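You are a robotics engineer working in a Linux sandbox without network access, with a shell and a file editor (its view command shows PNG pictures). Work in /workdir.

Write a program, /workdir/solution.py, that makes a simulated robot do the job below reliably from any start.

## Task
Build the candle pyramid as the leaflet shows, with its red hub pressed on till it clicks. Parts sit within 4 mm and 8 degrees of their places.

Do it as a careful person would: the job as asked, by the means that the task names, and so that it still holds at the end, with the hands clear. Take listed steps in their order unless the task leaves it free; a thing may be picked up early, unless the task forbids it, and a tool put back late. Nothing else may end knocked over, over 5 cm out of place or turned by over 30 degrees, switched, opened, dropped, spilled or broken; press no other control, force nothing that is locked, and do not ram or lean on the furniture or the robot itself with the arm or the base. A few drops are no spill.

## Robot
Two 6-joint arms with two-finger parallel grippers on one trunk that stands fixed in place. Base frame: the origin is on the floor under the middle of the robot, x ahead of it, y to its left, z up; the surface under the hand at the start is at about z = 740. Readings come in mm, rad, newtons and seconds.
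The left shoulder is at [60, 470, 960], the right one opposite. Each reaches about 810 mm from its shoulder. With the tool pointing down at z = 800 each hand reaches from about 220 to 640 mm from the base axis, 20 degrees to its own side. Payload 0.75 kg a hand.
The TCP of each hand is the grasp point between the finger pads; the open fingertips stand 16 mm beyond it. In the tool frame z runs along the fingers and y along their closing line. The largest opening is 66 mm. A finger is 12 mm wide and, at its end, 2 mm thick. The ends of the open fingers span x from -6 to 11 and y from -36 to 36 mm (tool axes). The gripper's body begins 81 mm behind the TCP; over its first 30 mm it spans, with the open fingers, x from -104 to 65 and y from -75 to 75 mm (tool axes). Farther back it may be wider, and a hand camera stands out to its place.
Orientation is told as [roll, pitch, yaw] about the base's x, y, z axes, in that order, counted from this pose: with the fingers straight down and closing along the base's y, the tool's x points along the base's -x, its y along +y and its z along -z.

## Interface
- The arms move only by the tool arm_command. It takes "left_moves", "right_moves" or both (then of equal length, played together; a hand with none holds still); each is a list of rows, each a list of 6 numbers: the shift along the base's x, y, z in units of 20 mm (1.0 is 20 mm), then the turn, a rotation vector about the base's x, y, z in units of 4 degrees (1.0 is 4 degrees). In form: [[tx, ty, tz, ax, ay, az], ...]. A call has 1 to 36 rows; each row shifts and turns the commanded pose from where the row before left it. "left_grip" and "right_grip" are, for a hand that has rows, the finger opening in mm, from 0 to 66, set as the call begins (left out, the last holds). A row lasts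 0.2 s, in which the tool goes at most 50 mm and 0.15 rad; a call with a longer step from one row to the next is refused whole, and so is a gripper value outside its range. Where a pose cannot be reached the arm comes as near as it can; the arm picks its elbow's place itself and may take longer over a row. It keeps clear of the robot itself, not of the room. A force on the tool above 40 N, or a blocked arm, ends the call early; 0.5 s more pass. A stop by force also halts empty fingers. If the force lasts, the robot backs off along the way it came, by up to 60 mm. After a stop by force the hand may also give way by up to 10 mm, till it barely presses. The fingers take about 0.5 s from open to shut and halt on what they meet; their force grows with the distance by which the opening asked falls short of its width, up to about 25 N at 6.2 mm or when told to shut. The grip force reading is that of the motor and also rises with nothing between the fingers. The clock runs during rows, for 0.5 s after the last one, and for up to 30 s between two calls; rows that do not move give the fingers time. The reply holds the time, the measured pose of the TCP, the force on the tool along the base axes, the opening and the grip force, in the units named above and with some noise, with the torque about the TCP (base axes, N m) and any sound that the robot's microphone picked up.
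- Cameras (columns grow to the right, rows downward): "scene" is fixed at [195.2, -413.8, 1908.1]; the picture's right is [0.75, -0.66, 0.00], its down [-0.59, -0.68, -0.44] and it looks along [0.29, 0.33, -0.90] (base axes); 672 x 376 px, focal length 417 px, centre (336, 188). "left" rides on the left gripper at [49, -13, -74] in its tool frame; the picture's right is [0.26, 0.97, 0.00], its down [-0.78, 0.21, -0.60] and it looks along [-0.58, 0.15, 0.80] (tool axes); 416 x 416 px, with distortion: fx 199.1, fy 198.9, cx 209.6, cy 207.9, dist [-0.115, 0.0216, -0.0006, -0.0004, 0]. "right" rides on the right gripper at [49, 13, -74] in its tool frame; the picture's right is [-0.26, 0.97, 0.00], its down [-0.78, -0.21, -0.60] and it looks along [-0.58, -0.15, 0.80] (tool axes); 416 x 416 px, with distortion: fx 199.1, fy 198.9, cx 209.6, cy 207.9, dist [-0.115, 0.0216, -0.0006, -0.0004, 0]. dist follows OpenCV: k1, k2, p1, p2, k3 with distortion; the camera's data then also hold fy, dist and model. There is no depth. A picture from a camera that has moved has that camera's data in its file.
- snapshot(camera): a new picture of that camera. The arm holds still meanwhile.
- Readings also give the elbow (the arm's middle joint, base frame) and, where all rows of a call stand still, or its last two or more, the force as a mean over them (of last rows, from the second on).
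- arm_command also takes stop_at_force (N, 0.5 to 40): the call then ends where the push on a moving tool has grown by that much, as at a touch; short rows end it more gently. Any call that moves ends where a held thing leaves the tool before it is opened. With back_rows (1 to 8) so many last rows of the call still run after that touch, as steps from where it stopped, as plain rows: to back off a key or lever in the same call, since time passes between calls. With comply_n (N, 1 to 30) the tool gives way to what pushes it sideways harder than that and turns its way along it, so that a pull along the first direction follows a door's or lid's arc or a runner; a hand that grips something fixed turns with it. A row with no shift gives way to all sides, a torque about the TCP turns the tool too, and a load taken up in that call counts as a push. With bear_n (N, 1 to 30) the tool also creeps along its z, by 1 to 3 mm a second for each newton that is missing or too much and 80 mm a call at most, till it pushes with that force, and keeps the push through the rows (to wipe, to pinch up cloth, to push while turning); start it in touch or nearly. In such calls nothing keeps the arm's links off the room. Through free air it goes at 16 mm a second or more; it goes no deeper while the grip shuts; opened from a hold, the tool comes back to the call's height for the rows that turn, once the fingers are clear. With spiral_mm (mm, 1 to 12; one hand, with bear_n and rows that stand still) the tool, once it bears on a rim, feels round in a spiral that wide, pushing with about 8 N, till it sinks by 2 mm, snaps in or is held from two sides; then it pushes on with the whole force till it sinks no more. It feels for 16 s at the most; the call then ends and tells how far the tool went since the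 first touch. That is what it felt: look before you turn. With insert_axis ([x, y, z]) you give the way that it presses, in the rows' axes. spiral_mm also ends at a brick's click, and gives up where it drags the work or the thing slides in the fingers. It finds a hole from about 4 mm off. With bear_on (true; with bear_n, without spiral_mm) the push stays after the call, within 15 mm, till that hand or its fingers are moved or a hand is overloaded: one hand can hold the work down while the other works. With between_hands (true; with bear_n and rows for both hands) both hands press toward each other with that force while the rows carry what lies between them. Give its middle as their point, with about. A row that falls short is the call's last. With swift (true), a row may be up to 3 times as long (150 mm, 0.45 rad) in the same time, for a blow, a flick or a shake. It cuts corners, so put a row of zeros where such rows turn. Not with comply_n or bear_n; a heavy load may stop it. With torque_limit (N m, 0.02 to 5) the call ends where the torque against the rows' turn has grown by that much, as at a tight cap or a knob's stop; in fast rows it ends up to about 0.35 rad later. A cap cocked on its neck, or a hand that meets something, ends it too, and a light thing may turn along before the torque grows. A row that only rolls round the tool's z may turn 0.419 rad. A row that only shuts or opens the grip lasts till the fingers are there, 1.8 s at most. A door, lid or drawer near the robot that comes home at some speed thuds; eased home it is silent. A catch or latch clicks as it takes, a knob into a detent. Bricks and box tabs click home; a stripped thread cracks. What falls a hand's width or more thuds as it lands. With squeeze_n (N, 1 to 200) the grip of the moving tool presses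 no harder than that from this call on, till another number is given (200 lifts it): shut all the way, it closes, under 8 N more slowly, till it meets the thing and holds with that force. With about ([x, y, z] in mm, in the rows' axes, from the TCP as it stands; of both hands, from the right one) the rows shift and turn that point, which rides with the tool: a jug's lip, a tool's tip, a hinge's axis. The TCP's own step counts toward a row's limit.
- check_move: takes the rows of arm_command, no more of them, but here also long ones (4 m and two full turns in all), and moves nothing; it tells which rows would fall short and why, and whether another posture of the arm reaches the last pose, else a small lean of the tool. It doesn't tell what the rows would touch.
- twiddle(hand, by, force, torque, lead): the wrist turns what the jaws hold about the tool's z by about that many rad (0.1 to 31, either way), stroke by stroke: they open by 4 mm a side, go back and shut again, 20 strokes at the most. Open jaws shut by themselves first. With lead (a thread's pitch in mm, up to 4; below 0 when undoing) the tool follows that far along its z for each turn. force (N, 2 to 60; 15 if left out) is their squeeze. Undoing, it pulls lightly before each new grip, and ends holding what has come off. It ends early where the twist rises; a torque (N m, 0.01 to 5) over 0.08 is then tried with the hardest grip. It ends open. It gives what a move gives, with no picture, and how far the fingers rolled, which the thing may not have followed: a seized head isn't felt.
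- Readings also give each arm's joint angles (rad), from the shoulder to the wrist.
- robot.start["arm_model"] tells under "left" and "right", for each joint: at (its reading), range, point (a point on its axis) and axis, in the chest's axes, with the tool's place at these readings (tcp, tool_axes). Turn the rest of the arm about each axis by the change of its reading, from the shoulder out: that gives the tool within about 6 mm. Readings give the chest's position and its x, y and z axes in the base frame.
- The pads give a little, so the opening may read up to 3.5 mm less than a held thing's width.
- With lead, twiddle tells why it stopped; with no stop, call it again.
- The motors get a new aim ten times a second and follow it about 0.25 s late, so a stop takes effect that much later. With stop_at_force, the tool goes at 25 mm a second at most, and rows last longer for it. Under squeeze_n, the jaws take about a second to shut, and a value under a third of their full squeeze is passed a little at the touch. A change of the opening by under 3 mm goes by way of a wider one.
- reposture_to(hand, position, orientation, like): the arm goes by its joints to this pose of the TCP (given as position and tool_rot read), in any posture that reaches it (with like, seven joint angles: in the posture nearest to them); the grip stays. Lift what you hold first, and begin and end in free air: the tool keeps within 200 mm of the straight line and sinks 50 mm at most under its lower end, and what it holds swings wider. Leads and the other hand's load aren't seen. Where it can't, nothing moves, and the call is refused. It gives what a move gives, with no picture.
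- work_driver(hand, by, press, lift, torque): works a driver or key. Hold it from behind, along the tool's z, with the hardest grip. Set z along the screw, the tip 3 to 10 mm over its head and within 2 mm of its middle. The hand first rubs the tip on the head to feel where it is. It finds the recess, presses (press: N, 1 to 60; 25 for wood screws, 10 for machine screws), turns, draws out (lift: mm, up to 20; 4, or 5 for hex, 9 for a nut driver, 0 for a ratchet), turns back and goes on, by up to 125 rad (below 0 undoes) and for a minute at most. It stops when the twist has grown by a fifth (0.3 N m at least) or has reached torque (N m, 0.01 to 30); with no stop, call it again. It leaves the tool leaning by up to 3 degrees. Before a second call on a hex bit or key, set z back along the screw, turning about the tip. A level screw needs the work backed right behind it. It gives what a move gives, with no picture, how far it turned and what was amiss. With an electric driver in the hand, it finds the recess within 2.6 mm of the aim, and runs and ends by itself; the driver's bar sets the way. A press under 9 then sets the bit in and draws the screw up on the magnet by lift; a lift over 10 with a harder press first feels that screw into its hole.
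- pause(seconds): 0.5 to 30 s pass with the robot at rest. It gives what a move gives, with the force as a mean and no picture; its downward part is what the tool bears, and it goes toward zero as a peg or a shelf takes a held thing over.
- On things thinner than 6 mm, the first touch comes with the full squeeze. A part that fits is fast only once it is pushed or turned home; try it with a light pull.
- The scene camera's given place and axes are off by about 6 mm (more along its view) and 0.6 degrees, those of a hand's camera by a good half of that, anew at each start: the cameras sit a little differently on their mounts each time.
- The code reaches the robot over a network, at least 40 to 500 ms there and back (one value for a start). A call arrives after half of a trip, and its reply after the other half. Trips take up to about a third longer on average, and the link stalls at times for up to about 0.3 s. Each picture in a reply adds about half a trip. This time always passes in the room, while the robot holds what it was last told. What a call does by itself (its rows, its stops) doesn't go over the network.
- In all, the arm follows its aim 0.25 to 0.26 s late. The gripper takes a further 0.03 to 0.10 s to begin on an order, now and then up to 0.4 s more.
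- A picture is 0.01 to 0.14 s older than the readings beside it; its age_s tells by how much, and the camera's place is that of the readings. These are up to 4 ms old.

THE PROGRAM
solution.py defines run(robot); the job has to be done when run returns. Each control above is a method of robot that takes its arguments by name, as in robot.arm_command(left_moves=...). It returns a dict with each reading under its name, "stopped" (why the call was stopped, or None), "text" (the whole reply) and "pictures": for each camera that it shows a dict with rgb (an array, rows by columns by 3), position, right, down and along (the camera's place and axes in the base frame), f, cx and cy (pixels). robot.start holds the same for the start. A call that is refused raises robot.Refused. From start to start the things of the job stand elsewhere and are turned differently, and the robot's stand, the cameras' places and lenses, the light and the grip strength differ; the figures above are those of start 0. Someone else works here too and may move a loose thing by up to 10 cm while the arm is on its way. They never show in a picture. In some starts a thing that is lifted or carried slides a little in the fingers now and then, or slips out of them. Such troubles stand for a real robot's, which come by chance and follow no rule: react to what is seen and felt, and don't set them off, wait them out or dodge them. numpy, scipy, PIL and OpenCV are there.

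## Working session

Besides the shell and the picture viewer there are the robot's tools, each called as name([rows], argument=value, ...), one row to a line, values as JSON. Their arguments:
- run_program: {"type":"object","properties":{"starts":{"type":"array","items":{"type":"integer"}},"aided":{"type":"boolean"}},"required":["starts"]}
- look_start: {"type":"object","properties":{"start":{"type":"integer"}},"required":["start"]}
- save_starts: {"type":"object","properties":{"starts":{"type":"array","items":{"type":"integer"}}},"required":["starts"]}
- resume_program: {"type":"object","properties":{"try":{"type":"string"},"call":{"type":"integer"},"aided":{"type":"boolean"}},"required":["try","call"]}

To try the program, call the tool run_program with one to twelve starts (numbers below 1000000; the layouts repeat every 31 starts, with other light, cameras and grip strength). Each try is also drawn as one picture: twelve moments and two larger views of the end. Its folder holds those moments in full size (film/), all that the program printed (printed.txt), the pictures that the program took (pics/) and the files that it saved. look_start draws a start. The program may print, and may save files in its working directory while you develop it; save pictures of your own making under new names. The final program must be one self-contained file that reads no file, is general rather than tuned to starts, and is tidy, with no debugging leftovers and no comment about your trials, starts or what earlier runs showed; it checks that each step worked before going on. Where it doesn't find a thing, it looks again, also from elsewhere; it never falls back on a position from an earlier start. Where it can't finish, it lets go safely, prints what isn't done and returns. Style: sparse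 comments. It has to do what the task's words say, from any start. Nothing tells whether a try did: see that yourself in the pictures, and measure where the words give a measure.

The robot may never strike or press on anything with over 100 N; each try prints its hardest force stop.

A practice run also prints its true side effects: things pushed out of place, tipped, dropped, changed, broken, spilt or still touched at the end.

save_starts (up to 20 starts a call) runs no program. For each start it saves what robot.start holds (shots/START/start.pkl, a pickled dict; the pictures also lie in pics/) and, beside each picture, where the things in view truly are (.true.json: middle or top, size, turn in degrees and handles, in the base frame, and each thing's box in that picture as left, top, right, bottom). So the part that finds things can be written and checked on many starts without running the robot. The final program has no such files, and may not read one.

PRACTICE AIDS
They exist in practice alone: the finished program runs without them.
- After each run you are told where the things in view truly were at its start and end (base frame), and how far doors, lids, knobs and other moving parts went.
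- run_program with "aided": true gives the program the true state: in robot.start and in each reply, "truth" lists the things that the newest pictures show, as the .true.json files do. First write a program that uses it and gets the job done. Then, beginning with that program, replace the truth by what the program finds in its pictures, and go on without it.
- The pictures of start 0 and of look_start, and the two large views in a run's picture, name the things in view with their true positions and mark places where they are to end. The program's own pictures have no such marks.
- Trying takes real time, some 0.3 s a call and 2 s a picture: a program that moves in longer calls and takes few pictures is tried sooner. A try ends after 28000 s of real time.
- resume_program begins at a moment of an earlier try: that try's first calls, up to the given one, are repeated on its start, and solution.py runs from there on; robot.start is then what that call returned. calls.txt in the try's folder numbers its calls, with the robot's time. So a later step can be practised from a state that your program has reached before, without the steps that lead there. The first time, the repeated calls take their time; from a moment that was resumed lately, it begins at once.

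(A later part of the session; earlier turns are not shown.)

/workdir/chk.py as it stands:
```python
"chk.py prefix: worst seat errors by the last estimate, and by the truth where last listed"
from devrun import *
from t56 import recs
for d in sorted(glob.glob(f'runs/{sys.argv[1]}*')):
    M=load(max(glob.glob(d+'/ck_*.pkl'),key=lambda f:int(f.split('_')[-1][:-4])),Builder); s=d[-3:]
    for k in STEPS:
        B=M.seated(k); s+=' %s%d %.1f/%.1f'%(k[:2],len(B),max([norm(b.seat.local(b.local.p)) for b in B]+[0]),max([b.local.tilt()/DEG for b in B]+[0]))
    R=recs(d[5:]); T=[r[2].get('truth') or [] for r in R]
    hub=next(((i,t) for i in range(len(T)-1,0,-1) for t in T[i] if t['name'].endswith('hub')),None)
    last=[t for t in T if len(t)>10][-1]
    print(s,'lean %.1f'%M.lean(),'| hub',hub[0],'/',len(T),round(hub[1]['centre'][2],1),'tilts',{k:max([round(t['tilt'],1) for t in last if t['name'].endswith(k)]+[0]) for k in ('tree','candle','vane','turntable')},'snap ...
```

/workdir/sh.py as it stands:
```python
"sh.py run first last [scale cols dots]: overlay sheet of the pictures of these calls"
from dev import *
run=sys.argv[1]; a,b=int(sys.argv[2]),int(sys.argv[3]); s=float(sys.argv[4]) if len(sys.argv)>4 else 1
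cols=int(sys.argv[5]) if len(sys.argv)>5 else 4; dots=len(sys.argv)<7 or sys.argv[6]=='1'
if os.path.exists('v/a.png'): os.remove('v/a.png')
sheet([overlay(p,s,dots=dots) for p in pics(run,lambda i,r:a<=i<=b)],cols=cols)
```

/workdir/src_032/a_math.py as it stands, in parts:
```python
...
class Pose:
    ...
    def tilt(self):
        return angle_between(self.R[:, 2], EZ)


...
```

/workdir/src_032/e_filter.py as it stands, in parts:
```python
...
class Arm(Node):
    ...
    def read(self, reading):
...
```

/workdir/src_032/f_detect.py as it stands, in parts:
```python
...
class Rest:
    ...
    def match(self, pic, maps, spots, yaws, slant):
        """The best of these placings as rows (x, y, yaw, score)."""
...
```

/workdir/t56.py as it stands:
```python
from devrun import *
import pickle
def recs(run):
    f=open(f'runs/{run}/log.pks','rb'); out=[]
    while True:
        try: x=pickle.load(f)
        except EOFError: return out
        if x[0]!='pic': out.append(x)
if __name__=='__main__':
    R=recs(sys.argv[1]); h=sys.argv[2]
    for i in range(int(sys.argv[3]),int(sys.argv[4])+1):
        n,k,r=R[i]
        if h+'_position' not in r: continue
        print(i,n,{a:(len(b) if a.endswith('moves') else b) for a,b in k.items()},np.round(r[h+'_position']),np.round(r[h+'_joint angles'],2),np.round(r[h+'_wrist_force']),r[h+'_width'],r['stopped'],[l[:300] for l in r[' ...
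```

View /workdir/v/a.png

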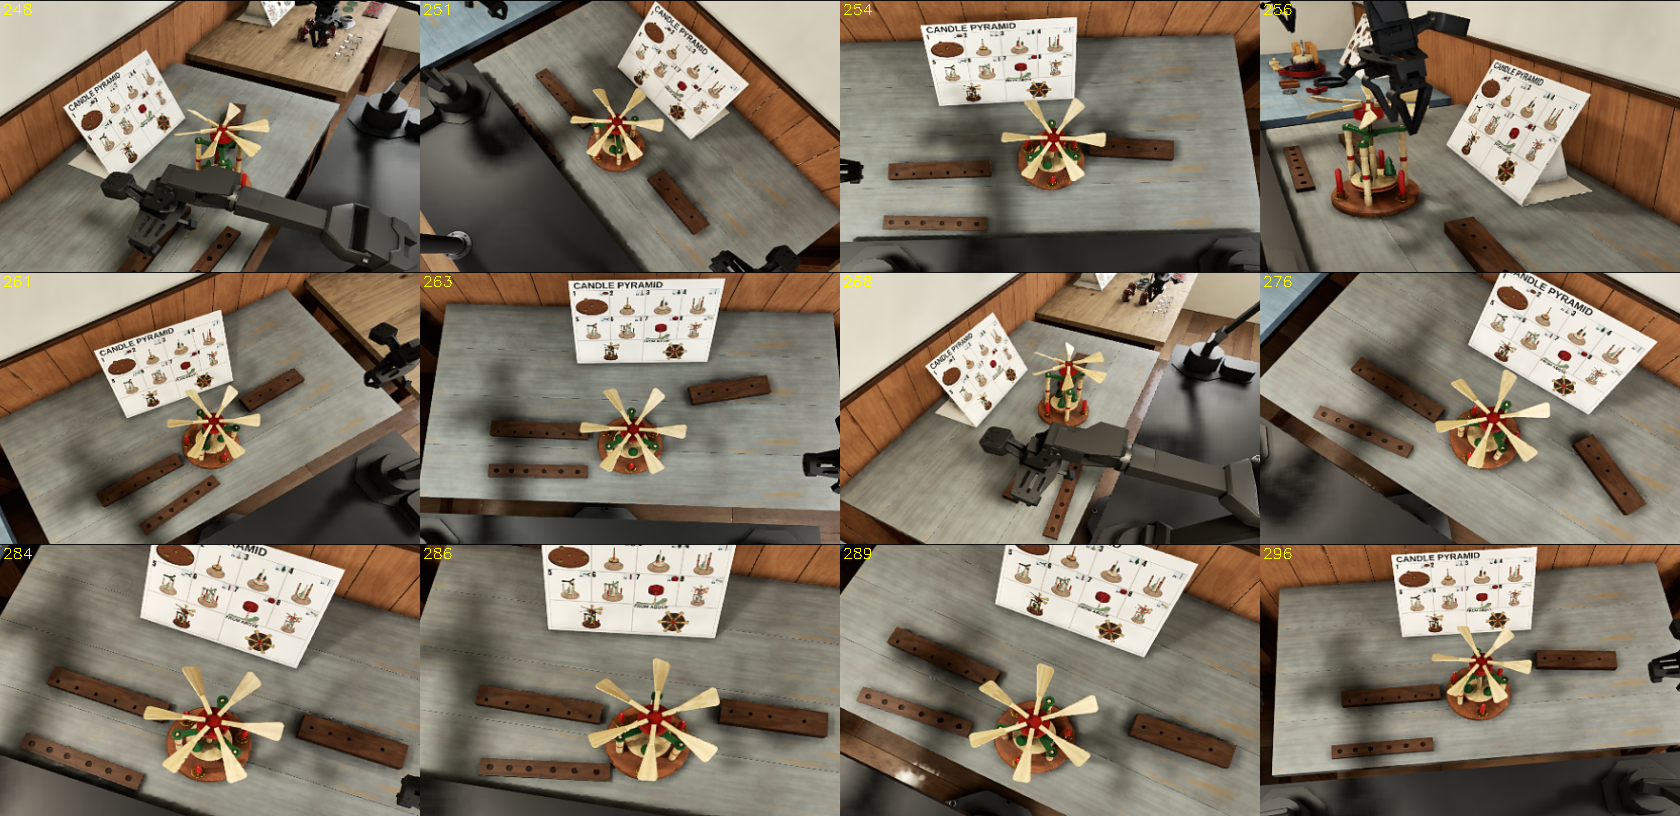

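```bash
cd /workdir && sed -i "s/,'| hub',hub\[0\],'\/',len(T),round(hub\[1\]\['centre'\]\[2\],1),/,/" chk.py && python chk.py 032; for s in 248 261 268 286; do echo "--- $s"; grep -B7 -A3 'trying again' runs/032_start$s/out.txt | grep -v 'checkpoint' | cut -c1-130; done
```

```text
248 tu1 0.5/0.1 tr3 0.7/0.4 pi3 0.9/0.2 yo1 0.8/0.1 ca3 1.1/0.3 hu1 0.4/0.1 va6 0.9/2.1 lean 0.5 tilts {'tree': 0, 'candle': 0, 'vane': 2, 'turntable': 0} snap 1 thud 0
251 tu1 0.7/0.2 tr3 1.0/0.4 pi3 1.0/0.3 yo1 1.0/0.0 ca3 0.8/0.2 hu1 0.6/0.7 va6 0.9/2.5 lean 0.5 tilts {'tree': 0, 'candle': 0, 'vane': 2, 'turntable': 0} snap 1 thud 0
254 tu1 0.5/0.2 tr3 0.4/0.4 pi3 1.3/0.2 yo1 1.2/0.1 ca3 0.7/0.2 hu1 2.2/0.8 va6 0.7/2.0 lean 1.6 tilts {'tree': 0, 'candle': 0, 'vane': 2, 'turntable': 0} snap 1 thud 0
256 tu1 0.6/0.3 tr3 0.7/0.4 pi3 1.2/0.2 yo1 1.1/0.1 ca3 0.7/0.3 hu1 1.3/0.6 va6 1.5/2.1 lean 0.5 tilts {'tree': 0, 'candle': 0, 'vane': 2, 'turntable': 0} snap 1 thud 0
261 tu1 0.6/0.2 tr3 0.7/0.5 pi3 1.0/0.3 yo1 1.0/0.2 ca3 0.9/0.3 hu1 1.2/0.6 va6 1.2/2.4 lean 1.1 tilts {'tree': 0, 'candle': 0, 'vane': 2, 'turntable': 0} snap 0 thud 0
263 tu1 0.2/0.2 tr3 0.8/0.4 pi3 1.0/0.2 yo1 1.3/0.1 ca3 0.9/0.4 hu1 1.4/0.3 va6 1.0/2.5 lean 0.8 tilts {'tree': 0, 'candle': 0, 'vane': 2, 'turntable': 0} snap 1 thud 0
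268 tu1 0.3/0.2 tr3 0.8/0.5 pi3 1.1/0.5 yo1 1.2/0.1 ca3 1.0/0.4 hu1 1.5/0.9 va6 1.3/2.0 lean 0.6 tilts {'tree': 0, 'candle': 0, 'vane': 2, 'turntable': 0} snap 1 thud 0
276 tu1 0.2/0.3 tr3 1.7/0.6 pi3 1.1/0.3 yo1 1.1/0.3 ca3 1.0/0.4 hu1 1.2/0.2 va6 0.9/2.4 lean 0.3 tilts {'tree': 0, 'candle': 0, 'vane': 2, 'turntable': 0} snap 1 thud 0
284 tu1 0.7/0.2 tr3 0.7/0.4 pi3 1.0/0.4 yo1 0.9/0.2 ca3 0.8/0.4 hu1 0.4/0.2 va6 1.4/2.0 lean 0.2 tilts {'tree': 0, 'candle': 0, 'vane': 2, 'turntable': 0} snap 1 thud 0
286 tu1 0.5/0.6 tr3 0.7/0.4 pi3 0.7/0.4 yo1 1.0/0.2 ca3 1.1/0.5 hu1 2.1/0.3 va6 1.2/2.7 lean 0.4 tilts {'tree': 0, 'candle': 0, 'vane': 2, 'turntable': 0} snap 1 thud 0
289 tu1 0.4/0.0 tr3 0.7/0.4 pi3 1.0/0.2 yo1 1.1/0.2 ca3 1.0/0.2 hu1 0.8/0.1 va6 0.8/3.0 lean 0.2 tilts {'tree': 0, 'candle': 0, 'vane': 2, 'turntable': 0} snap 1 thud 0
296 tu1 0.4/0.5 tr3 0.6/0.4 pi3 1.6/0.5 yo1 1.1/0.4 ca3 1.1/0.4 hu1 0.3/0.2 va6 4.2/2.4 lean 2.0 tilts {'tree': 1, 'candle': 0, 'vane': 2, 'turntable': 1} snap 1 thud 0
--- 248
602 sits hub after 1 [ 0.08 -0.24  0.25] 0.16 0.8
602 vane [(1.43, 'left', 0), (0.92, 'left', 0), (1.01, 'left', 0), (1.36, 'left', 0)]
602 take [528. 444. 755.] 36.93 grip [3. 0. 5.] 45.0
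615 at grip [-1.47 -0.44 -0.05 -0.22  0.05  0.16]
618 closed 8.6 [ 1.44  0.95  1.52 -0.6  -0.34  0.64]
620 lifted 8.6 [-0.05 -0.12 -0.59  0.9  -0.58 -1.07]
vane: the place is out of reach; trying again
622 put down vane 2.62 [374. 216. 756.] 36.0
--- 261
514 sits hub after 1 [0.19 1.16 0.28] 0.65 0.8
514 vane [(3.16, 'left', 0), (2.95, 'left', 0), (4.9, 'left', 0)]
514 take [453. 114. 765.] 2.28 grip [3. 0. 5.] 45.0
526 at grip [ 0.59 -0.15  0.83 -0.23 -0.25  0.69]
528 closed 8.1 [ 1.18 -0.66  1.66 -0.48 -0.23  0.57]
531 lifted 8.1 [-0.23  0.13  0.31  0.07  0.04 -0.43]
vane: the place is out of reach; trying again
534 put down vane 3.51 [363. 348. 756.] 36.0
543 vane [(3.53, 'left', 0), (2.15, 'left', 0), (3.04, 'left', 0)]
543 take [453.  64. 765.] 2.56 grip [3. 0. 5.] 60.0
551 at grip [ 1.34  0.64  0.22 -0.19 -0.27  0.56]
555 closed 8.3 [ 0.38 -0.3   0.72 -0.43 -0.5   0.58]
558 lifted 8.3 [-0.42  0.11  0.07 -0.12  0.52 -0.28]
vane: the place is out of reach; trying again
561 put down vane 4.03 [ 271. -210.  756.] 36.0
--
1073 pushed OFF[ -0.  -2. -13.] [ 0.   0.8 17.7] tilt [1.9 0. ] yaw -0.5 sig 0.7 Fz 7.2 ,va109/94,va81/97,va99/97,va112/96,va67/92
1076 over OFF[ -1.  -2. -14.] [-0.   1.1 17.9] tilt [1.7 0.1] yaw -0.6 sig 0.6 Fz 2.1 ,va111/94,va81/92,va101/100,va113/97,va67/92
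1081 pushed OFF[ -0.  -3. -16.] [-3.3  2.1 18.5] tilt [0.9 0.5] yaw -1.0 sig 0.8 Fz 4.9 ,va97/96,va66/92,va102/95,va116/99,va50/10
1084 over OFF[ -1.  -3. -15.] [-3.1  2.3 20.2] tilt [0.7 0.3] yaw -0.9 sig 0.7 Fz 0.9 ,va97/97,va65/90,va106/99,va115/98,va69/95,b
1093 retraced vane [ 0.85  0.   -0.82 -0.   18.    0.  ] [ 0.55 -1.13 -1.25 -0.39 -2.28  2.52] 47 0.34 1.0
1093 pushed [-1.5 -0.  17.6] tilt [19.3  2.3] yaw 0.1 sig 1.4 Fz -1.9 ,va110/95,va87/94,va103/98,va113/95,va45/95,b R:yo91/91,va21
1096 over [-3.1 -0.5 22. ] tilt [19.9  3.1] yaw -0.0 sig 0.5 Fz 4.1 5,va97/100,va72/95,va105/97,va113/99,va53/98, R:yo90/93,va21/9
vane: out of reach; trying again
1098 put down vane 4.46 [379. 406. 756.] 36.0
--
1139 over [ 1.1  0.1 22.1] tilt [-0.  -0.1] yaw -0.3 sig 0.2 Fz 4.3 6,va100/100,tu17/76,va60/88,va44/97,ba26/100, R:va127/93,yo57/
1145 pushed [ 1.4 -0.9 17.2] tilt [ 3.4 -0.1] yaw -0.4 sig 0.3 Fz 2.6 4,va96/100,tu17/82,va98/87,va42/97,ba31/100,v R:va120/97,yo6
1148 over [ 0.5 -0.4 21.1] tilt [ 3.4 -0.3] yaw -0.5 sig 0.3 Fz -4.8 3,va100/100,tu15/86,va102/88,va45/95,ba29/96, R:va126/92,yo58
1156 pushed [-0.8 -0.4 22.9] tilt [ 1.9 -0.2] yaw -0.4 sig 0.3 Fz 2.3 5,va99/98,tu19/73,va92/80,va46/95,ba32/93,hu4 R:va125/96,yo5
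1159 over [-2.   0.  29.9] tilt [ 2.1 -0.1] yaw -0.8 sig 0.3 Fz -5.6 4,va107/100,tu16/87,va107/95,va52/92,ba29/93, R:va127/94,yo56
1165 pushed [-0.8 -0.2 18.8] tilt [ 5.6 -0.1] yaw -0.2 sig 0.3 Fz -4.1 ,yo93/95,tu27/70,va56/96,va34/100,ba39/97,va9 R:va125/97,yo
1168 over [-0.6  0.1 26.4] tilt [ 5.7 -0.7] yaw -0.8 sig 0.3 Fz -5.4 7,va99/97,tu25/72,va63/93,va44/90,ba36/94,va1 R:va126/96,yo55
vane: out of reach; trying again
1170 put down vane 5.11 [397. 417. 756.] 36.0
--- 268
614 far [ 0.3 -7.2 28.3] tilt [ 1.2 -0.1] yaw -1.4 sig 0.3 Fz -3.2 a124/87 L:va81/92 L:yo38/92,va83/80,hu245/100 R:va121/89,yo159/
618 over [-0.3  0.4 23.3] tilt [0.2 0.1] yaw 0.0 sig 0.2 Fz 2.2  e4.1>1.0 L:yo40/80,va83/73,hu250/98 R:yo156/94,va113/95,tu64/75,b
626 pushed [-0.1 -0.1  7.2] tilt [ 0.4 -0.4] yaw 0.3 sig 0.3 Fz 3.3 .9>4.9>6.3>4.0>1.5 L:yo72/95,va56/73,hu268/93 R:yo153/92,va100
629 pushed [-0.6  0.2  0.6] tilt [-0.1  0.1] yaw -0.1 sig 0.3 Fz 1.8  L:yo92/81,va49/73,hu269/91,ba12/91 R:yo150/92,va99/93,tu62/8
634 sits vane after 1 [-0.23 -0.07  0.67] 1.57 0.8
634 vane [(3.21, 'left', -20)]
vane: the rotor is out of reach; trying again
636 vane [(4.05, 'left', 0)]
636 take [443. 237. 765.] 2.95 grip [12.  0.  5.] 30.0
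--- 286
48 lifted 7.8 [-7.53 -0.55 -8.52 -2.14 -0.24  0.23]
48 put down vane 2.2 [ 296. -392.  757.] 2.03
57 site [ 404. -157.  740.] 6.6 [(2.9, array([ 360., -130.]))]
60 lost base [ 404. -157.  740.]
60 right discover 0.2s [('base', 0, 408, -178, 0.89)] unsure 
turntable: the base is not where it was; trying again
62 site [ 408. -178.  740.] 8.44 [(2.9, array([ 360., -130.]))]
73 at grip [ 1.24  0.74  1.09  0.2   0.03 -0.42]
--
633 pushed [ 0.3 -1.1  0.2] tilt [ 0.1 -0.4] sig 0.6 Fz 5.9  R:yo129/93,tu29/93,ba48/93,hu283/98 L:yo145/91,tu65/67,ba140/94,hu125
638 sits hub after 1 [ 0.38 -0.06  0.23] 0.21 0.8
638 vane [(1.53, 'right', 0), (2.01, 'right', 0), (1.67, 'right', 0), (1.51, 'right', 0), (1.42, 'right', 0), (1.4, 'right', 0)]
638 take [ 297. -395.  744.] 6.94 grip [3. 0. 5.] 30.0
642 lost vane [ 297. -395.  744.]
642 right discover 0.7s [('vane', 28, 300, -398, 0.9)] unsure 
vane: the vane is not where it was; trying again
646 vane [(5.62, 'left', 0), (2.91, 'left', 0), (5.16, 'left', 0), (3.06, 'left', 0)]
646 take [405. 213. 765.] 2.54 grip [3. 0. 5.] 45.0
```

```bash
cd /workdir && sed -n '/ hub \[/,/sits hub/p' runs/032_start261/out.txt | cut -c1-180; for s in 248 254 286; do echo -- $s; sed -n '/ hub \[/,/sits hub/p' runs/032_start$s/out.txt | tail -6 | cut -c1-110; done; python - <<'E'
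from t56 import *
R=recs('032_start261')
print([(i,r[2].get('heard')) for i,r in enumerate(R) if r[2].get('heard')])
print(set(l for r in R for l in r[2]['text'].split('\n') if 'hear' in l or 'sound' in l or 'snap' in l or 'click' in l))
E
```

```text
470 hub [(0.84, 'right', 0)]
470 take [ 301. -507.  740.] 0.15 grip [ 2. -2. 11.] 30.0
479 at grip [ 1.    0.53  0.26  0.29  0.01 -0.45]
481 closed 63.0 [ 1.23  0.26  0.47  0.2  -0.09 -0.77]
483 lifted 63.0 [-0.19  0.05  0.27 -0.2  -0.02  0.07]
487 far [ 6.2  1.1 23.2] tilt [-0.2 -1. ] sig 0.3 Fz -0.6 hu262/100 R:yo156/90,tu42/97,hu257/99,ba49/91 L:yo174/94,tu67/82,ba98/94,hu188/96 
490 over [-0.1 -0.9 20.1] tilt [ 0.1 -0.1] sig 0.2 Fz 1.0  e1.8 R:yo169/89,tu40/95,hu252/100,ba41/92 L:yo174/94,tu65/78,ba100/92,hu176/99 
494 pushed [ 0.1 -0.8  6.9] tilt [0.3 0. ] sig 0.6 Fz 2.0  e1.0 R:yo166/90,tu36/100,ba47/93,hu259/100 L:yo152/96,tu48/87,ba92/93,hu172/99 
497 pushed [-0.7 -0.6  0.3] tilt [0.5 0.5] sig 0.7 Fz 5.0  R:yo172/90,tu34/100,ba49/93,hu259/99 L:yo125/92,tu50/82,ba97/95,hu168/98 
500 pushed [ 0.3  0.2 -0.1] tilt [0.2 0.1] sig 0.9 Fz 9.1  R:yo165/87,tu34/97,ba51/98,hu259/100 L:yo125/96,tu50/82,ba100/94,hu170/98 
503 pushed [0.1 0.5 0.2] tilt [0.2 0.1] sig 0.7 Fz 8.8  R:yo179/89,tu29/93,ba50/98,hu246/100 L:yo120/97,tu49/79,ba105/93,hu170/98 
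506 pushed [ 0.1  0.7 -0.1] tilt [0.2 0.4] sig 0.7 Fz 13.5  R:yo185/92,tu29/89,ba44/97,hu230/100 L:yo119/99,tu47/82,ba99/91,hu170/98 
509 pushed [-0.1  0.4  0.1] tilt [0.3 0.4] sig 0.7 Fz 19.2  R:yo217/94,tu23/95,ba35/91,hu155/92 L:yo111/96,tu55/83,ba100/94,hu168/97 
514 sits hub after 1 [0.19 1.16 0.28] 0.65 0.8
-- 248
586 far [ 7.3  5.2 23.3] tilt [ 0.6 -0.7] sig 0.3 Fz -2.0 u255/100 R:yo150/90,tu34/91,ba51/88,hu226/100 L:yo13
589 over [-0.  -0.8 20.2] tilt [-0.1  0. ] sig 0.2 Fz 2.6  e1.6 R:yo168/91,tu32/90,ba37/94,hu224/100 L:yo147/9
594 pushed [-0.   0.3  2.8] tilt [ 0.2 -0.3] sig 0.5 Fz 2.8 e1.3>0.7 R:yo165/83,tu26/100,ba53/88,hu228/99 L:yo
595 !! heard='snap'heard: snap 
597 pushed [ 0.3 -0.5  0.1] tilt [ 0.2 -0.2] sig 0.5 Fz 2.5  R:yo171/83,tu27/100,ba54/83,hu230/99 L:yo97/97,tu
602 sits hub after 1 [ 0.08 -0.24  0.25] 0.16 0.8
-- 254
578 far [-0.9 -5.1 16.5] tilt [-2.   0.3] sig 0.3 Fz -3.1 :hu262/99 R:yo174/95,tu28/96,hu255/99,ba58/87 L:yo19
582 over [-0.5 -1.5 18.9] tilt [-0.4  0.2] sig 0.2 Fz 0.5  e6.5>0.3 R:yo176/96,tu32/93,hu261/98,ba52/88 L:yo19
589 pushed [ 0.  -0.4  4.2] tilt [-0.7  0. ] sig 0.6 Fz 3.4 0>1.1>0.7 R:yo168/90,tu25/96,ba56/89,hu258/98 L:yo
590 !! heard='snap'heard: snap 
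592 pushed [-0.4  1.  -0. ] tilt [0.  0.3] sig 0.6 Fz 6.8  R:yo169/87,tu24/100,ba56/89,hu259/99 L:yo170/94,tu5
597 sits hub after 1 [ 0.59  0.35 -0.03] 0.17 0.8
-- 286
== checkpoint 1037 t=1850 cpu 308
1041 lean [ -0.93  -0.59 214.68]
1044 lean [ -0.36   0.01 214.98]
== checkpoint 1045 t=1880 cpu 310
The pyramid is built.
cpu 307.77456909100005 calls 1045
[]
set()
```

```bash
cd /workdir && for f in runs/*/out.txt; do if grep -q 'sits hub' $f; then echo "$(dirname $f | cut -c6-) $(grep -c "heard='" $f) $(grep -o "heard='[a-z ,]*'" $f | tr '\n' ' ') $(grep -B2 'sits hub' $f | grep -o 'pushed[^F]*Fz [-0-9.]*' | sed 's/tilt.*Fz/Fz/' | tr '\n' ' ')"; fi; done | cut -c1-150; python - <<'E'
from t56 import *
R=recs('032_start261')
for i in range(493,499): print(i,R[i][0],{k:(len(v) if k.endswith('moves') else v) for k,v in R[i][1].items()},list(R[i][2].keys()) if i in (495,496) else '',R[i][2].get('time'),repr(R[i][2]['text'][:100]))
E
```

```text
029_start186 2 heard='snap' heard='snap'  pushed [-0.4 -0.6 -0.1] Fz 7.0 
029_start188 3 heard='snap' heard='snap' heard='thud'  pushed [ 0.3 -0.2 -0. ] Fz 5.7 
029_start189 2 heard='snap' heard='snap'  pushed [-1.4 -0.2  0.1] Fz 5.7 
029_start194 2 heard='snap' heard='snap'  pushed [ 0.8 -0.3  0.2] Fz 4.7 
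029_start195 3 heard='snap' heard='snap' heard='thud, thud'  pushed [0.1 0.7 0.6] Fz 4.1 
029_start197 2 heard='snap' heard='snap'  pushed [-0.2 -0.3  0.4] Fz 4.4 
029_start200 2 heard='snap' heard='snap'  pushed [ 0.4 -0.6  0.4] Fz 4.8 
029_start204 3 heard='snap' heard='snap' heard='thud, thud'  pushed [-0.6 -0.6 -0.1] Fz 3.0 
030_start218 2 heard='snap' heard='snap'  pushed [-0.2 -0.1  0.2] Fz 6.8 
030_start221 2 heard='snap' heard='snap'  pushed [0.  0.1 0. ] Fz 4.2 
030_start222 2 heard='snap' heard='snap'  pushed [-0.8 -0.5  0.2] Fz 4.8 
030_start224 3 heard='snap' heard='snap' heard='thud, thud'  pushed [-0.1  0.8  0.3] Fz 0.9 
030_start227 0  pushed [-1.1  0.3 -0.2] Fz 13.1 pushed [-1.6  0.3 -0. ] Fz 14.3 
030_start228 2 heard='snap' heard='snap'  pushed [-0.2 -0.7  0.4] Fz 6.1 
030_start229 0  pushed [-0.3  0.2 -0.2] Fz 19.7 
030_start234 2 heard='snap' heard='snap'  pushed [ 0.2  0.4 -0.1] Fz 1.2 
030_start236 2 heard='snap' heard='snap'  pushed [-0.6 -0.1  0.3] Fz 5.1 
030_start240 0  pushed [-0.8  0.8  0. ] Fz 13.7 pushed [-0.3  0.6  0.3] Fz 14.3 
030_start243 2 heard='snap' heard='snap'  pushed [ 0.4 -0.9  0.1] Fz 6.2 
030_start246 2 heard='snap' heard='snap'  pushed [-0.8 -1.2  0.1] Fz 6.7 
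032_start248 2 heard='snap' heard='snap'  pushed [ 0.3 -0.5  0.1] Fz 2.5 
032_start251 2 heard='snap' heard='snap'  pushed [-0.7  0.2  0.1] Fz 3.1 
032_start254 2 heard='snap' heard='snap'  pushed [-0.4  1.  -0. ] Fz 6.8 
032_start256 2 heard='snap' heard='snap'  pushed [-0.5 -0.7 -0.1] Fz 5.7 
032_start261 0  pushed [ 0.1  0.7 -0.1] Fz 13.5 pushed [-0.1  0.4  0.1] Fz 19.2 
032_start263 2 heard='snap' heard='snap'  pushed [ 0.3 -0.1 -0. ] Fz 5.8 
032_start268 2 heard='snap' heard='snap'  pushed [-0.6 -0.7  0.3] Fz 4.8 
032_start276 2 heard='snap' heard='snap'  pushed [ 0.3 -1.   0. ] Fz 5.6 
032_start284 2 heard='snap' heard='snap'  pushed [ 0.3  1.  -0.2] Fz 7.1 
032_start286 2 heard='snap' heard='snap'  pushed [ 0.3 -1.1  0.2] Fz 5.9 
032_start289 2 heard='snap' heard='snap'  pushed [ 0.3 -0.1  0.3] Fz 4.8 
032_start296 2 heard='snap' heard='snap'  pushed [ 0.8 -0.8  0.4] Fz 5.0 
493 snapshot {'camera': 'right'}  None 'taken'
494 snapshot {'camera': 'left'}  None 'taken'
495 arm_command {'right_moves': 8} ['stopped', 'text', 'time', 'left_position', 'left_tool_rot', 'left_wrist_force', 'left_wrist_torque', 'left_width', 'left_gripper_force', 'left_joint angles', 'left_elbow', 'right_position', 'right_tool_rot', 'right_wrist_force', 'right_wrist_torque', 'right_width', 'right_gripper_force', 'right_joint angles', 'right_elbow', "right joints allow a turn about the tool's z of", 'chest position', 'chest axes', 'truth', 'pictures'] 885.6 'time: 885.6\nleft_position: [460.7, 2.5, 989.8]\nleft_tool_rot: [-0.85, 0.988, 0.822]\nleft_wrist_force'
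496 snapshot {'camera': 'right'} ['stopped', 'text', 'taken', 'truth', 'pictures'] None 'taken'
497 snapshot {'camera': 'left'}  None 'taken'
498 arm_command {'right_moves': 19}  891.4 'time: 891.4\nleft_position: [460.5, 2.0, 989.7]\nleft_tool_rot: [-0.85, 0.988, 0.822]\nleft_wrist_force'
```

```bash
cd /workdir && python - <<'E'
import glob,re
from t56 import recs
for f in sorted(glob.glob('runs/*/out.txt')):
    t=open(f).read()
    if 'sits hub' not in t: continue
    t=t[:t.index('sits hub')]; t=t[t.rindex(' hub ['):]; s=''
    R=recs(f.split('/')[1])
    for l in t.split('\n'):
        m=re.match(r'(\d+) pushed.*?\[([^\]]*)\] tilt.*Fz (\S+)',l)
        if m: s+=' h%s/F%s/r%d'%(m[2].split()[-1],m[3],len([v for k,v in R[int(m[1])-2][1].items() if k.endswith('moves')][0]))
        if "!! heard" in l: s+=' SNAP'
    print(f[5:17],s)
E
```

```text
029_start186  h5.4/F1.6/r9 SNAP h-0.1/F7.0/r7
029_start188  h5.1/F2.3/r8 SNAP h-0./F5.7/r7
029_start189  h5.3/F2.5/r8 h0.9/F5.8/r7 SNAP h0.1/F5.7/r20
029_start194  h6.3/F3.5/r7 SNAP h0.2/F4.7/r8
029_start195  h6.3/F2.8/r9 SNAP h0.6/F4.1/r8
029_start197  h6.3/F2.7/r8 SNAP h0.4/F4.4/r8
029_start200  h7.5/F3.7/r8 h1./F5.7/r9 SNAP h0.4/F4.8/r19
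029_start204  h6.9/F4.0/r9 h1.1/F2.9/r8 SNAP h-0.1/F3.0/r20
030_start218  h4.9/F3.4/r8 SNAP h0.2/F6.8/r7
030_start221  h7.2/F2.9/r8 SNAP h0./F4.2/r8
030_start222  h4.8/F1.5/r9 SNAP h0.2/F4.8/r7
030_start224  h12.4/F6.9/r8 h4./F2.3/r21 SNAP h0.3/F0.9/r6
030_start227  h7.4/F3.8/r7 h0.7/F4.3/r9 h0.2/F5.7/r19 h0.1/F7.1/r32 h-0.2/F13.1/r32 h-0./F14.3/r31
030_start228  h6.6/F3.2/r8 h1.1/F4.8/r8 SNAP h0.4/F6.1/r20
030_start229  h-0.2/F19.7/r32
030_start234  h3.7/F0.9/r8 SNAP h-0.1/F1.2/r8
030_start236  h3.8/F0.9/r9 SNAP h0.3/F5.1/r6
030_start240  h5.6/F4.7/r8 h0.7/F5.7/r7 h0.5/F9.0/r19 h0.5/F5.7/r32 h0./F13.7/r31 h0.3/F14.3/r32
030_start243  h6.9/F2.6/r9 h1.2/F4.6/r8 SNAP h0.1/F6.2/r20
030_start246  h5.3/F-1.1/r8 h1./F4.6/r7 SNAP h0.1/F6.7/r20
032_start248  h2.8/F2.8/r8 SNAP h0.1/F2.5/r5
032_start251  h0.9/F4.3/r8 SNAP h0.1/F3.1/r4
032_start254  h4.2/F3.4/r8 SNAP h-0./F6.8/r6
032_start256  h5.7/F4.4/r8 SNAP h-0.1/F5.7/r7
032_start261  h6.9/F2.0/r8 h0.3/F5.0/r8 h-0.1/F9.1/r19 h0.2/F8.8/r32 h-0.1/F13.5/r32 h0.1/F19.2/r31
032_start263  h7.8/F3.9/r8 h1.4/F4.1/r9 SNAP h-0./F5.8/r21
032_start268  h4.9/F2.8/r8 SNAP h0.3/F4.8/r10
032_start276  h7.3/F1.0/r8 SNAP h0./F5.6/r8
032_start284  h5.9/F2.3/r9 SNAP h-0.2/F7.1/r8
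032_start286  h6.4/F3.3/r8 SNAP h0.2/F5.9/r8
032_start289  h6.3/F2.7/r9 SNAP h0.3/F4.8/r8
032_start296  h7.8/F3.4/r8 SNAP h0.4/F5.0/r9
```

```bash
cd /workdir && sed -n '/^514 vane/,$p' runs/032_start261/out.txt | grep -v 'checkpoint\|at grip\|closed\|lifted' | cut -c1-88 | tail -125; python t56.py 032_start261 left 1060 1097 | cut -c1-130
```

```text
534 put down vane 3.51 [363. 348. 756.] 36.0
543 vane [(3.53, 'left', 0), (2.15, 'left', 0), (3.04, 'left', 0)]
543 take [453.  64. 765.] 2.56 grip [3. 0. 5.] 60.0
vane: the place is out of reach; trying again
561 put down vane 4.03 [ 271. -210.  756.] 36.0
571 vane [(2.63, 'right', 0), (2.29, 'right', 0), (2.94, 'right', 0), (2.29, 'right', 0)
571 take [ 272. -210.  756.] 35.61 grip [3. 0. 5.] 30.0
592 far [-1.3 -2.1 33.5] tilt [ 1.6 -0.3] yaw -1.3 sig 0.3 Fz 2.4 va140/69 R:va82/59 R:y
596 over [ 0.4  1.8 23. ] tilt [0.2 0.1] yaw 0.3 sig 0.2 Fz -0.7  e5.0>1.0 R:yo59/91,va8
601 pushed [-0.6 -1.2 16.7] tilt [ 2.6 -0.3] yaw 0.4 sig 0.3 Fz 6.5  e3.2>0.9 R:yo62/90,
604 over [-1.5 -0.5 20.3] tilt [3.4 0. ] yaw 0.5 sig 0.3 Fz -3.8  R:yo62/88,va74/93,ba8/
614 pushed [-0.7  0.3  6.9] tilt [0.5 0.6] yaw 0.6 sig 0.4 Fz -0.8 .8>1.8>2.1 R:yo75/73,
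617 pushed [-0.5  0.4  0.2] tilt [ 0.1 -0.7] yaw 0.3 sig 0.4 Fz 5.9  R:yo72/77,va51/90,h
622 sits vane after 2 [-0.39  0.44  0.74] 1.61 0.8
622 vane [(3.52, 'left', 0), (4.27, 'left', -20)]
622 take [284. 370. 756.] 34.73 grip [12.  0.  5.] 30.0
644 far [-2.1 14.5 24. ] tilt [-0.1 -0.4] yaw -1.6 sig 0.3 Fz 0.8 4/90,yo75/94,tu10/90,v
653 over OFF[-1.  2. -1.] [ 0.7  2.4 17.3] tilt [-1.1 -0.3] yaw -0.3 sig 0.3 Fz -2.0 6/9
657 pushed [ 2.   3.1 17.4] tilt [2.2 1.1] yaw -0.2 sig 0.3 Fz 6.8 /95,yo64/96,tu12/100,
660 over OFF[-2.  0. -1.] [ 0.8 -0.4 23.9] tilt [1.3 0.5] yaw -0.5 sig 0.3 Fz -4.4 3/93,
666 pushed [0.  0.1 5.4] tilt [-0.4  0.5] yaw -0.2 sig 0.3 Fz 3.8 /91,yo63/100,tu14/92,v
669 pushed [-0.1  0.3  0.6] tilt [0.9 0.5] yaw -0.2 sig 0.3 Fz 4.1 /87,yo70/82,tu12/100,
674 sits vane after 2 [0.16 0.47 1.01] 1.82 0.8
674 vane [(4.28, 'left', -20)]
682 turned right -20.0 [  0.11   0.2   -0.13  -0.97   2.36 -13.81]
682 vane [(4.4, 'left', 0)]
682 take [452. 314. 765.] 2.92 grip [21.  0.  5.] 30.0
701 far [ 1.2  5.2 32. ] tilt [-0.1  0.1] yaw -0.3 sig 0.3 Fz -3.7 /94,va133/99,tu9/100,
704 over [ 0.4  2.3 22.3] tilt [-0.   0.3] yaw -0.9 sig 0.2 Fz 3.4 5,va139/100,tu12/100,
708 pushed [ 0.7  1.4 17.6] tilt [ 0.8 -0.5] yaw -0.9 sig 0.3 Fz 5.1 5,va138/100,tu12/10
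711 over [ 0.9  0.7 23.6] tilt [ 0.7 -0.2] yaw -0.9 sig 0.2 Fz -3.2 5,va140/100,tu11/100
716 pushed [-0.1  0.1 11.6] tilt [0.2 0.1] yaw -0.5 sig 0.3 Fz -4.1 /100,yo97/92,tu13/92
719 pushed [0.  0.5 0.9] tilt [ 1.  -0.1] yaw -0.1 sig 0.3 Fz 4.4 /16,va133/96,tu11/81,v
724 sits vane after 2 [0.17 0.5  0.85] 1.99 0.8
724 vane [(4.8, 'left', -80), (4.19, 'left', 80)]
732 retraced vane [ 0.    0.    0.   -0.   -0.07 -4.  ] [-7.02 -2.28 -1.16  0.33  0.57 -
732 turned right 80.0 [ 0.34  0.62 -0.06 -0.2  -1.93 70.67]
732 vane [(4.65, 'left', 0)]
732 take [686. 221. 755.] 34.75 grip [21.  0.  5.] 30.0
752 far [ 5.2 -0.1 33.7] tilt [ 0.1 -0.6] yaw 0.5 sig 0.3 Fz -2.3 0,va114/99,tu13/92,va1
757 over [-0.2 -1.4 24. ] tilt [0.3 0.2] yaw -0.2 sig 0.2 Fz -4.6 98,yo92/86,tu10/80,va6
765 pushed [-2.4 -3.1 17.3] tilt [ 0.6 -0.1] yaw -0.2 sig 0.3 Fz 1.6 7,yo94/86,tu8/87,va
768 over [-2.9 -2.  19.8] tilt [ 0.3 -0.1] yaw -1.1 sig 0.3 Fz -4.8 3/100,yo92/80,va91/9
773 pushed [-5.3  0.1 17.4] tilt [ 0.  -0.1] yaw -1.2 sig 0.3 Fz 4.4 95,yo95/85,tu9/100,
776 over [-5.5  0.9 22.3] tilt [-0.2  0.2] yaw -1.6 sig 0.3 Fz -5.1 100,yo84/85,tu11/90,
781 pushed [-1.8 -2.2 17.6] tilt [0.1 0.2] yaw -0.7 sig 0.3 Fz 3.3 5,yo111/76,tu9/88,va5
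784 over [-0.6 -2.  21.4] tilt [-0.   0.1] yaw -1.3 sig 0.3 Fz -3.6 8,yo102/75,tu9/88,va
792 pushed [-0.3  0.1 12.7] tilt [ 0.  -0.2] yaw -0.8 sig 0.3 Fz 2.3 8,yo113/88,tu15/86,
795 pushed [-0.9 -0.2  0.4] tilt [-0.1  0.2] yaw -0.8 sig 0.3 Fz -3.4 ,yo132/88,va85/82,
800 sits vane after 4 [-0.43 -0.34  0.65] 2.05 0.8
800 vane []
816 put down vane 4.34 [352. 408. 756.] 36.0
830 vane [(5.14, 'left', -140), (5.36, 'left', 120)]
839 turned right -125.0 [   0.04    0.77   -0.12   -2.67   -1.26 -118.54]
839 vane [(3.81, 'left', -20)]
845 turned left -20.0 [ -0.18   0.54  -0.06   1.63   0.77 -15.84]
845 vane [(4.52, 'left', 0)]
845 take [351. 408. 756.] 36.64 grip [21.  0.  5.] 30.0
868 far [ 3.4  9.9 31.6] tilt [-1.4  1.1] yaw -1.4 sig 0.3 Fz -3.7 ,va126/99,tu10/90,va8
872 over [ 1.6  1.1 21.4] tilt [-0.2  0.6] yaw -0.4 sig 0.2 Fz 1.1 ,va140/100,tu14/92,va
882 pushed [ 0.4  0.3 14.3] tilt [ 0.5 -0.4] yaw -0.9 sig 0.3 Fz 2.5 ,va137/99,tu14/92,v
885 over [ 0.6  2.  19.7] tilt [ 0.3 -0.2] yaw -1.2 sig 0.3 Fz -3.3 ,va142/100,tu13/100,
890 pushed [ 0.4  4.  17.6] tilt [0.8 0.4] yaw -1.1 sig 0.3 Fz 4.2 ,va140/99,tu14/85,va7
893 over [ 1.   5.  22.4] tilt [0.8 0.2] yaw -1.4 sig 0.2 Fz -3.7 ,va139/98,tu13/100,va7
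902 pushed [-1.3 -1.5 17.6] tilt [ 1.  -0.5] yaw 0.3 sig 0.3 Fz 4.7 ,va143/99,tu12/100,v
905 over [-1.7 -1.5 26.5] tilt [ 1.2 -0.7] yaw 0.4 sig 0.2 Fz -3.9 ,va126/99,tu11/100,va
911 pushed [ 0.2  0.3 10.1] tilt [-0.1 -0.5] yaw -0.4 sig 0.3 Fz 2.0 ,va135/98,tu14/100,
914 pushed [0.1 0.4 0.8] tilt [0.8 0.8] yaw -0.5 sig 0.3 Fz 2.9 ,va127/96,tu17/94,va67/1
919 sits vane after 4 [0.18 0.51 1.32] 1.95 0.8
919 vane []
942 put down vane 4.79 [392. 392. 756.] 36.0
956 vane [(5.5, 'left', -100)]
963 turned right -100.0 [  0.19   0.01  -0.08  -1.76  -3.38 -93.34]
963 vane [(3.5, 'left', 0)]
963 take [392. 392. 756.] 36.66 grip [3. 0. 5.] 30.0
988 far [-1.9  6.2 32.1] tilt [-0.8 -0.2] yaw -1.3 sig 0.6 Fz -2.6 ,va78/96,va56/92,va11
991 over [-2.  -0.9 21.6] tilt [0.2 0.5] yaw -0.4 sig 0.4 Fz 2.8 0,va87/96,va63/92,va121
995 pushed [-0.2 -1.3 17.4] tilt [1.4 0.4] yaw -0.8 sig 0.7 Fz 3.6 ,va97/97,va72/86,va11
998 over [-1.2 -1.3 24.5] tilt [1.5 1. ] yaw -1.0 sig 0.5 Fz -4.4 ,va83/98,va62/90,va115
1006 pushed OFF[-0. -2. -5.] [14.4  3.8 15.5] tilt [7.1 1.4] yaw -2.2 sig 0.8 Fz 2.2 ,va
1009 over OFF[-0. -1. -5.] [11.2  4.9 20.9] tilt [7.5 1.3] yaw -2.7 sig 0.7 Fz -2.2 ,va1
1019 pushed OFF[-1. -1. -5.] [-1.4  2.7 17. ] tilt [1.3 0.1] yaw -0.6 sig 0.7 Fz -1.9 ,v
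1022 over OFF[-0. -2. -5.] [-0.6  2.3 21.1] tilt [ 0.6 -0.2] yaw -0.9 sig 0.6 Fz -3.2 ,v
1029 pushed OFF[-0. -1. -7.] [ 4.7  1.9 16.1] tilt [0.8 0.1] yaw -0.4 sig 0.6 Fz 4.8 0,v
1032 over OFF[-0. -1. -6.] [ 0.1  1.2 26.5] tilt [0.8 0.9] yaw 0.3 sig 2.2 Fz 3.3 ,va95/
1042 pushed OFF[-1. -2. -9.] [ 3.3  1.4 16.8] tilt [-0.3 -0.1] yaw -0.7 sig 0.7 Fz -3.3 
1045 over OFF[-1. -1. -9.] [ 3.9  1.5 14.6] tilt [-0.2 -1. ] yaw -1.2 sig 0.6 Fz 0.7 ,va
1055 pushed OFF[  0.  -2. -12.] [-1.6  0.2 19.5] tilt [-0.4 -0.1] yaw -0.4 sig 0.6 Fz 0.
1058 over OFF[ -0.  -3. -14.] [-2.2 -0.4 29.3] tilt [-1.  -0.4] yaw -0.7 sig 0.7 Fz 2.3 
1065 pushed OFF[  1.  -4. -14.] [-0.9  1.6 18.7] tilt [4.7 2.2] yaw 0.1 sig 0.7 Fz 3.6 0
1068 over OFF[  1.  -2. -12.] [-0.7  1.8 20.9] tilt [6.6 2.9] yaw -0.1 sig 0.6 Fz 1.4 ,v
1073 pushed OFF[ -0.  -2. -13.] [ 0.   0.8 17.7] tilt [1.9 0. ] yaw -0.5 sig 0.7 Fz 7.2 
1076 over OFF[ -1.  -2. -14.] [-0.   1.1 17.9] tilt [1.7 0.1] yaw -0.6 sig 0.6 Fz 2.1 ,v
1081 pushed OFF[ -0.  -3. -16.] [-3.3  2.1 18.5] tilt [0.9 0.5] yaw -1.0 sig 0.8 Fz 4.9 
1084 over OFF[ -1.  -3. -15.] [-3.1  2.3 20.2] tilt [0.7 0.3] yaw -0.9 sig 0.7 Fz 0.9 ,v
1093 retraced vane [ 0.85  0.   -0.82 -0.   18.    0.  ] [ 0.55 -1.13 -1.25 -0.39 -2.28 
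1093 pushed [-1.5 -0.  17.6] tilt [19.3  2.3] yaw 0.1 sig 1.4 Fz -1.9 ,va110/95,va87/94,
1096 over [-3.1 -0.5 22. ] tilt [19.9  3.1] yaw -0.0 sig 0.5 Fz 4.1 5,va97/100,va72/95,v
vane: out of reach; trying again
1098 put down vane 4.46 [379. 406. 756.] 36.0
1108 vane [(6.3, 'left', 0)]
1108 take [378. 406. 756.] 36.75 grip [21.  0.  5.] 30.0
1135 far [ 2.6  7.  30.8] tilt [-1.9  0.2] yaw -0.8 sig 0.3 Fz -4.6 2,va124/95,tu15/66,v
1139 over [ 1.1  0.1 22.1] tilt [-0.  -0.1] yaw -0.3 sig 0.2 Fz 4.3 6,va100/100,tu17/76,
1145 pushed [ 1.4 -0.9 17.2] tilt [ 3.4 -0.1] yaw -0.4 sig 0.3 Fz 2.6 4,va96/100,tu17/82
1148 over [ 0.5 -0.4 21.1] tilt [ 3.4 -0.3] yaw -0.5 sig 0.3 Fz -4.8 3,va100/100,tu15/86
1156 pushed [-0.8 -0.4 22.9] tilt [ 1.9 -0.2] yaw -0.4 sig 0.3 Fz 2.3 5,va99/98,tu19/73,
1159 over [-2.   0.  29.9] tilt [ 2.1 -0.1] yaw -0.8 sig 0.3 Fz -5.6 4,va107/100,tu16/87
1165 pushed [-0.8 -0.2 18.8] tilt [ 5.6 -0.1] yaw -0.2 sig 0.3 Fz -4.1 ,yo93/95,tu27/70,
1168 over [-0.6  0.1 26.4] tilt [ 5.7 -0.7] yaw -0.8 sig 0.3 Fz -5.4 7,va99/97,tu25/72,v
vane: out of reach; trying again
1170 put down vane 5.11 [397. 417. 756.] 36.0
1181 vane [(6.76, 'left', 0)]
1181 take [396. 418. 756.] 36.11 grip [12.  0.  5.] 30.0
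1196 far [ 3.9  2.4 26.1] tilt [-1.2  0.1] yaw -0.6 sig 0.3 Fz -4.2 99,yo71/94,tu21/76,v
1199 over [-1.7 -0.7 21.8] tilt [-0.2 -0. ] yaw -0.6 sig 0.2 Fz 5.5 7,yo75/93,va65/98,tu
1204 pushed [ 0.3  0.2 17.8] tilt [ 0.9 -0.4] yaw -0.1 sig 0.3 Fz 2.9 6,yo91/94,va64/87,
1207 over OFF[-0.  0. -2.] [-0.1  0.8 23.4] tilt [ 0.8 -0. ] yaw -0.8 sig 0.3 Fz -4.6 98
1217 pushed [-0.4  1.   7. ] tilt [-0.5  0.5] yaw -0.1 sig 0.3 Fz -3.1 6,yo105/91,va91/8
1220 pushed [-0.5  0.8  0.4] tilt [0.5 0. ] yaw 0.2 sig 0.3 Fz 5.1 7,yo115/92,tu22/86,va
1225 sits vane after 2 [-0.19  0.71  0.53] 1.66 0.8
1229 lean [ -0.41   0.78 215.36]
1232 lean [ -0.32   1.03 215.46]
The pyramid is built.
cpu 272.81829313000003 calls 1233
1060 arm_command {'left_moves': 2} [ 448.  -46. 1026.] [0.9  0.67 0.   0.79 0.1  1.08 2.98] [ 10. -15.   4.] 8.7 None []
1061 arm_command {'left_moves': 2} [ 445.  -46. 1025.] [0.91 0.67 0.   0.79 0.09 1.09 2.99] [ 2. -1. -3.] 8.7 None []
1062 arm_command {'left_moves': 2} [ 446.  -47. 1024.] [0.91 0.67 0.   0.8  0.09 1.07 2.99] [-2.  3. -1.] 8.7 None []
1063 arm_command {'left_moves': 19} [ 446.  -48. 1022.] [0.91 0.66 0.   0.84 0.09 1.03 2.98] [  9. -11.   4.] 8.7 None []
1066 arm_command {'left_moves': 2} [ 444.  -48. 1024.] [0.91 0.65 0.   0.83 0.08 1.04 2.98] [  9. -11.   1.] 8.7 None []
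1069 arm_command {'left_moves': 8} [ 445.  -46. 1026.] [0.89 0.8  0.   0.52 0.12 1.31 2.97] [-4.  2.  1.] 8.7 None []
1070 arm_command {'left_moves': 2} [ 446.  -48. 1026.] [0.9  0.82 0.   0.48 0.12 1.33 2.98] [-11.  15.  -4.] 8.7 None []
1071 arm_command {'left_moves': 23} [ 446.  -50. 1023.] [0.9  0.79 0.   0.56 0.12 1.27 2.98] [ 11. -13.   7.] 8.7 None []
1074 arm_command {'left_moves': 2} [ 444.  -49. 1023.] [0.9  0.79 0.   0.56 0.11 1.28 2.98] [  8. -10.   2.] 8.7 None []
1077 arm_command {'left_moves': 3} [ 445.  -49. 1024.] [0.9  0.84 0.   0.45 0.1  1.36 2.98] [-4.  7. -2.] 8.7 None []
1078 arm_command {'left_moves': 2} [ 446.  -50. 1026.] [0.9  0.86 0.   0.4  0.1  1.38 2.98] [-9. 13. -4.] 8.7 None []
1079 arm_command {'left_moves': 24} [ 446.  -52. 1023.] [0.9  0.82 0.   0.51 0.1  1.3  2.98] [ 10. -12.   5.] 8.7 None []
1082 arm_command {'left_moves': 2} [ 445.  -52. 1024.] [0.91 0.81 0.   0.51 0.09 1.3  2.98] [  9. -10.   1.] 8.7 None []
1085 arm_command {'left_moves': 2} [ 444.  -49. 1022.] [0.91 0.78 0.   0.58 0.09 1.26 2.98] [ 12. -16.   4.] 8.7 None []
1086 arm_command {'left_moves': 2} [ 446.  -48. 1023.] [0.9  0.78 0.   0.58 0.09 1.26 2.98] [  9. -13.   2.] 8.7 None []
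1087 arm_command {'left_moves': 2} [ 445.  -48. 1026.] [0.91 0.78 0.   0.57 0.09 1.26 2.99] [ 11. -12.   5.] 8.7 None []
1088 arm_command {'left_moves': 2} [ 444.  -49. 1022.] [0.91 0.79 0.   0.56 0.09 1.28 2.99] [ 2. -2.  4.] 8.7 None []
1089 arm_command {'left_moves': 2} [ 445.  -49. 1022.] [0.91 0.79 0.   0.56 0.09 1.27 2.99] [ 2. -6. -2.] 8.7 None []
1090 arm_command {'left_moves': 2} [ 446.  -49. 1022.] [0.9  0.79 0.   0.56 0.09 1.27 2.99] [ 4. -5. -0.] 8.7 None []
1091 arm_command {'left_moves': 21} [ 446.  -48. 1022.] [0.9  0.77 0.   0.6  0.09 1.25 2.99] [-2.  4. -2.] 8.7 None []
1094 arm_command {'left_moves': 2} [ 447.  -48. 1026.] [0.91 0.77 0.   0.58 0.08 1.25 2.99] [ 6. -7.  4.] 8.7 None []
1097 arm_command {'left_moves': 1} [ 448.  -50. 1021.] [0.91 0.77 0.   0.6  0.08 1.23 2.98] [ 10. -14.   3.] 8.7 None []
```

```bash
cd /workdir && python sh.py 032_start261 1005 1006 1.5 2 && cp v/a.png v/b.png && python sh.py 032_start261 1072 1073 1.5 2 && python - <<'E'
import cv2,numpy as np
a,b=cv2.imread('v/b.png'),cv2.imread('v/a.png'); cv2.imwrite('v/a.png',np.vstack([a,b]))
E
```

```text
(no output)
```

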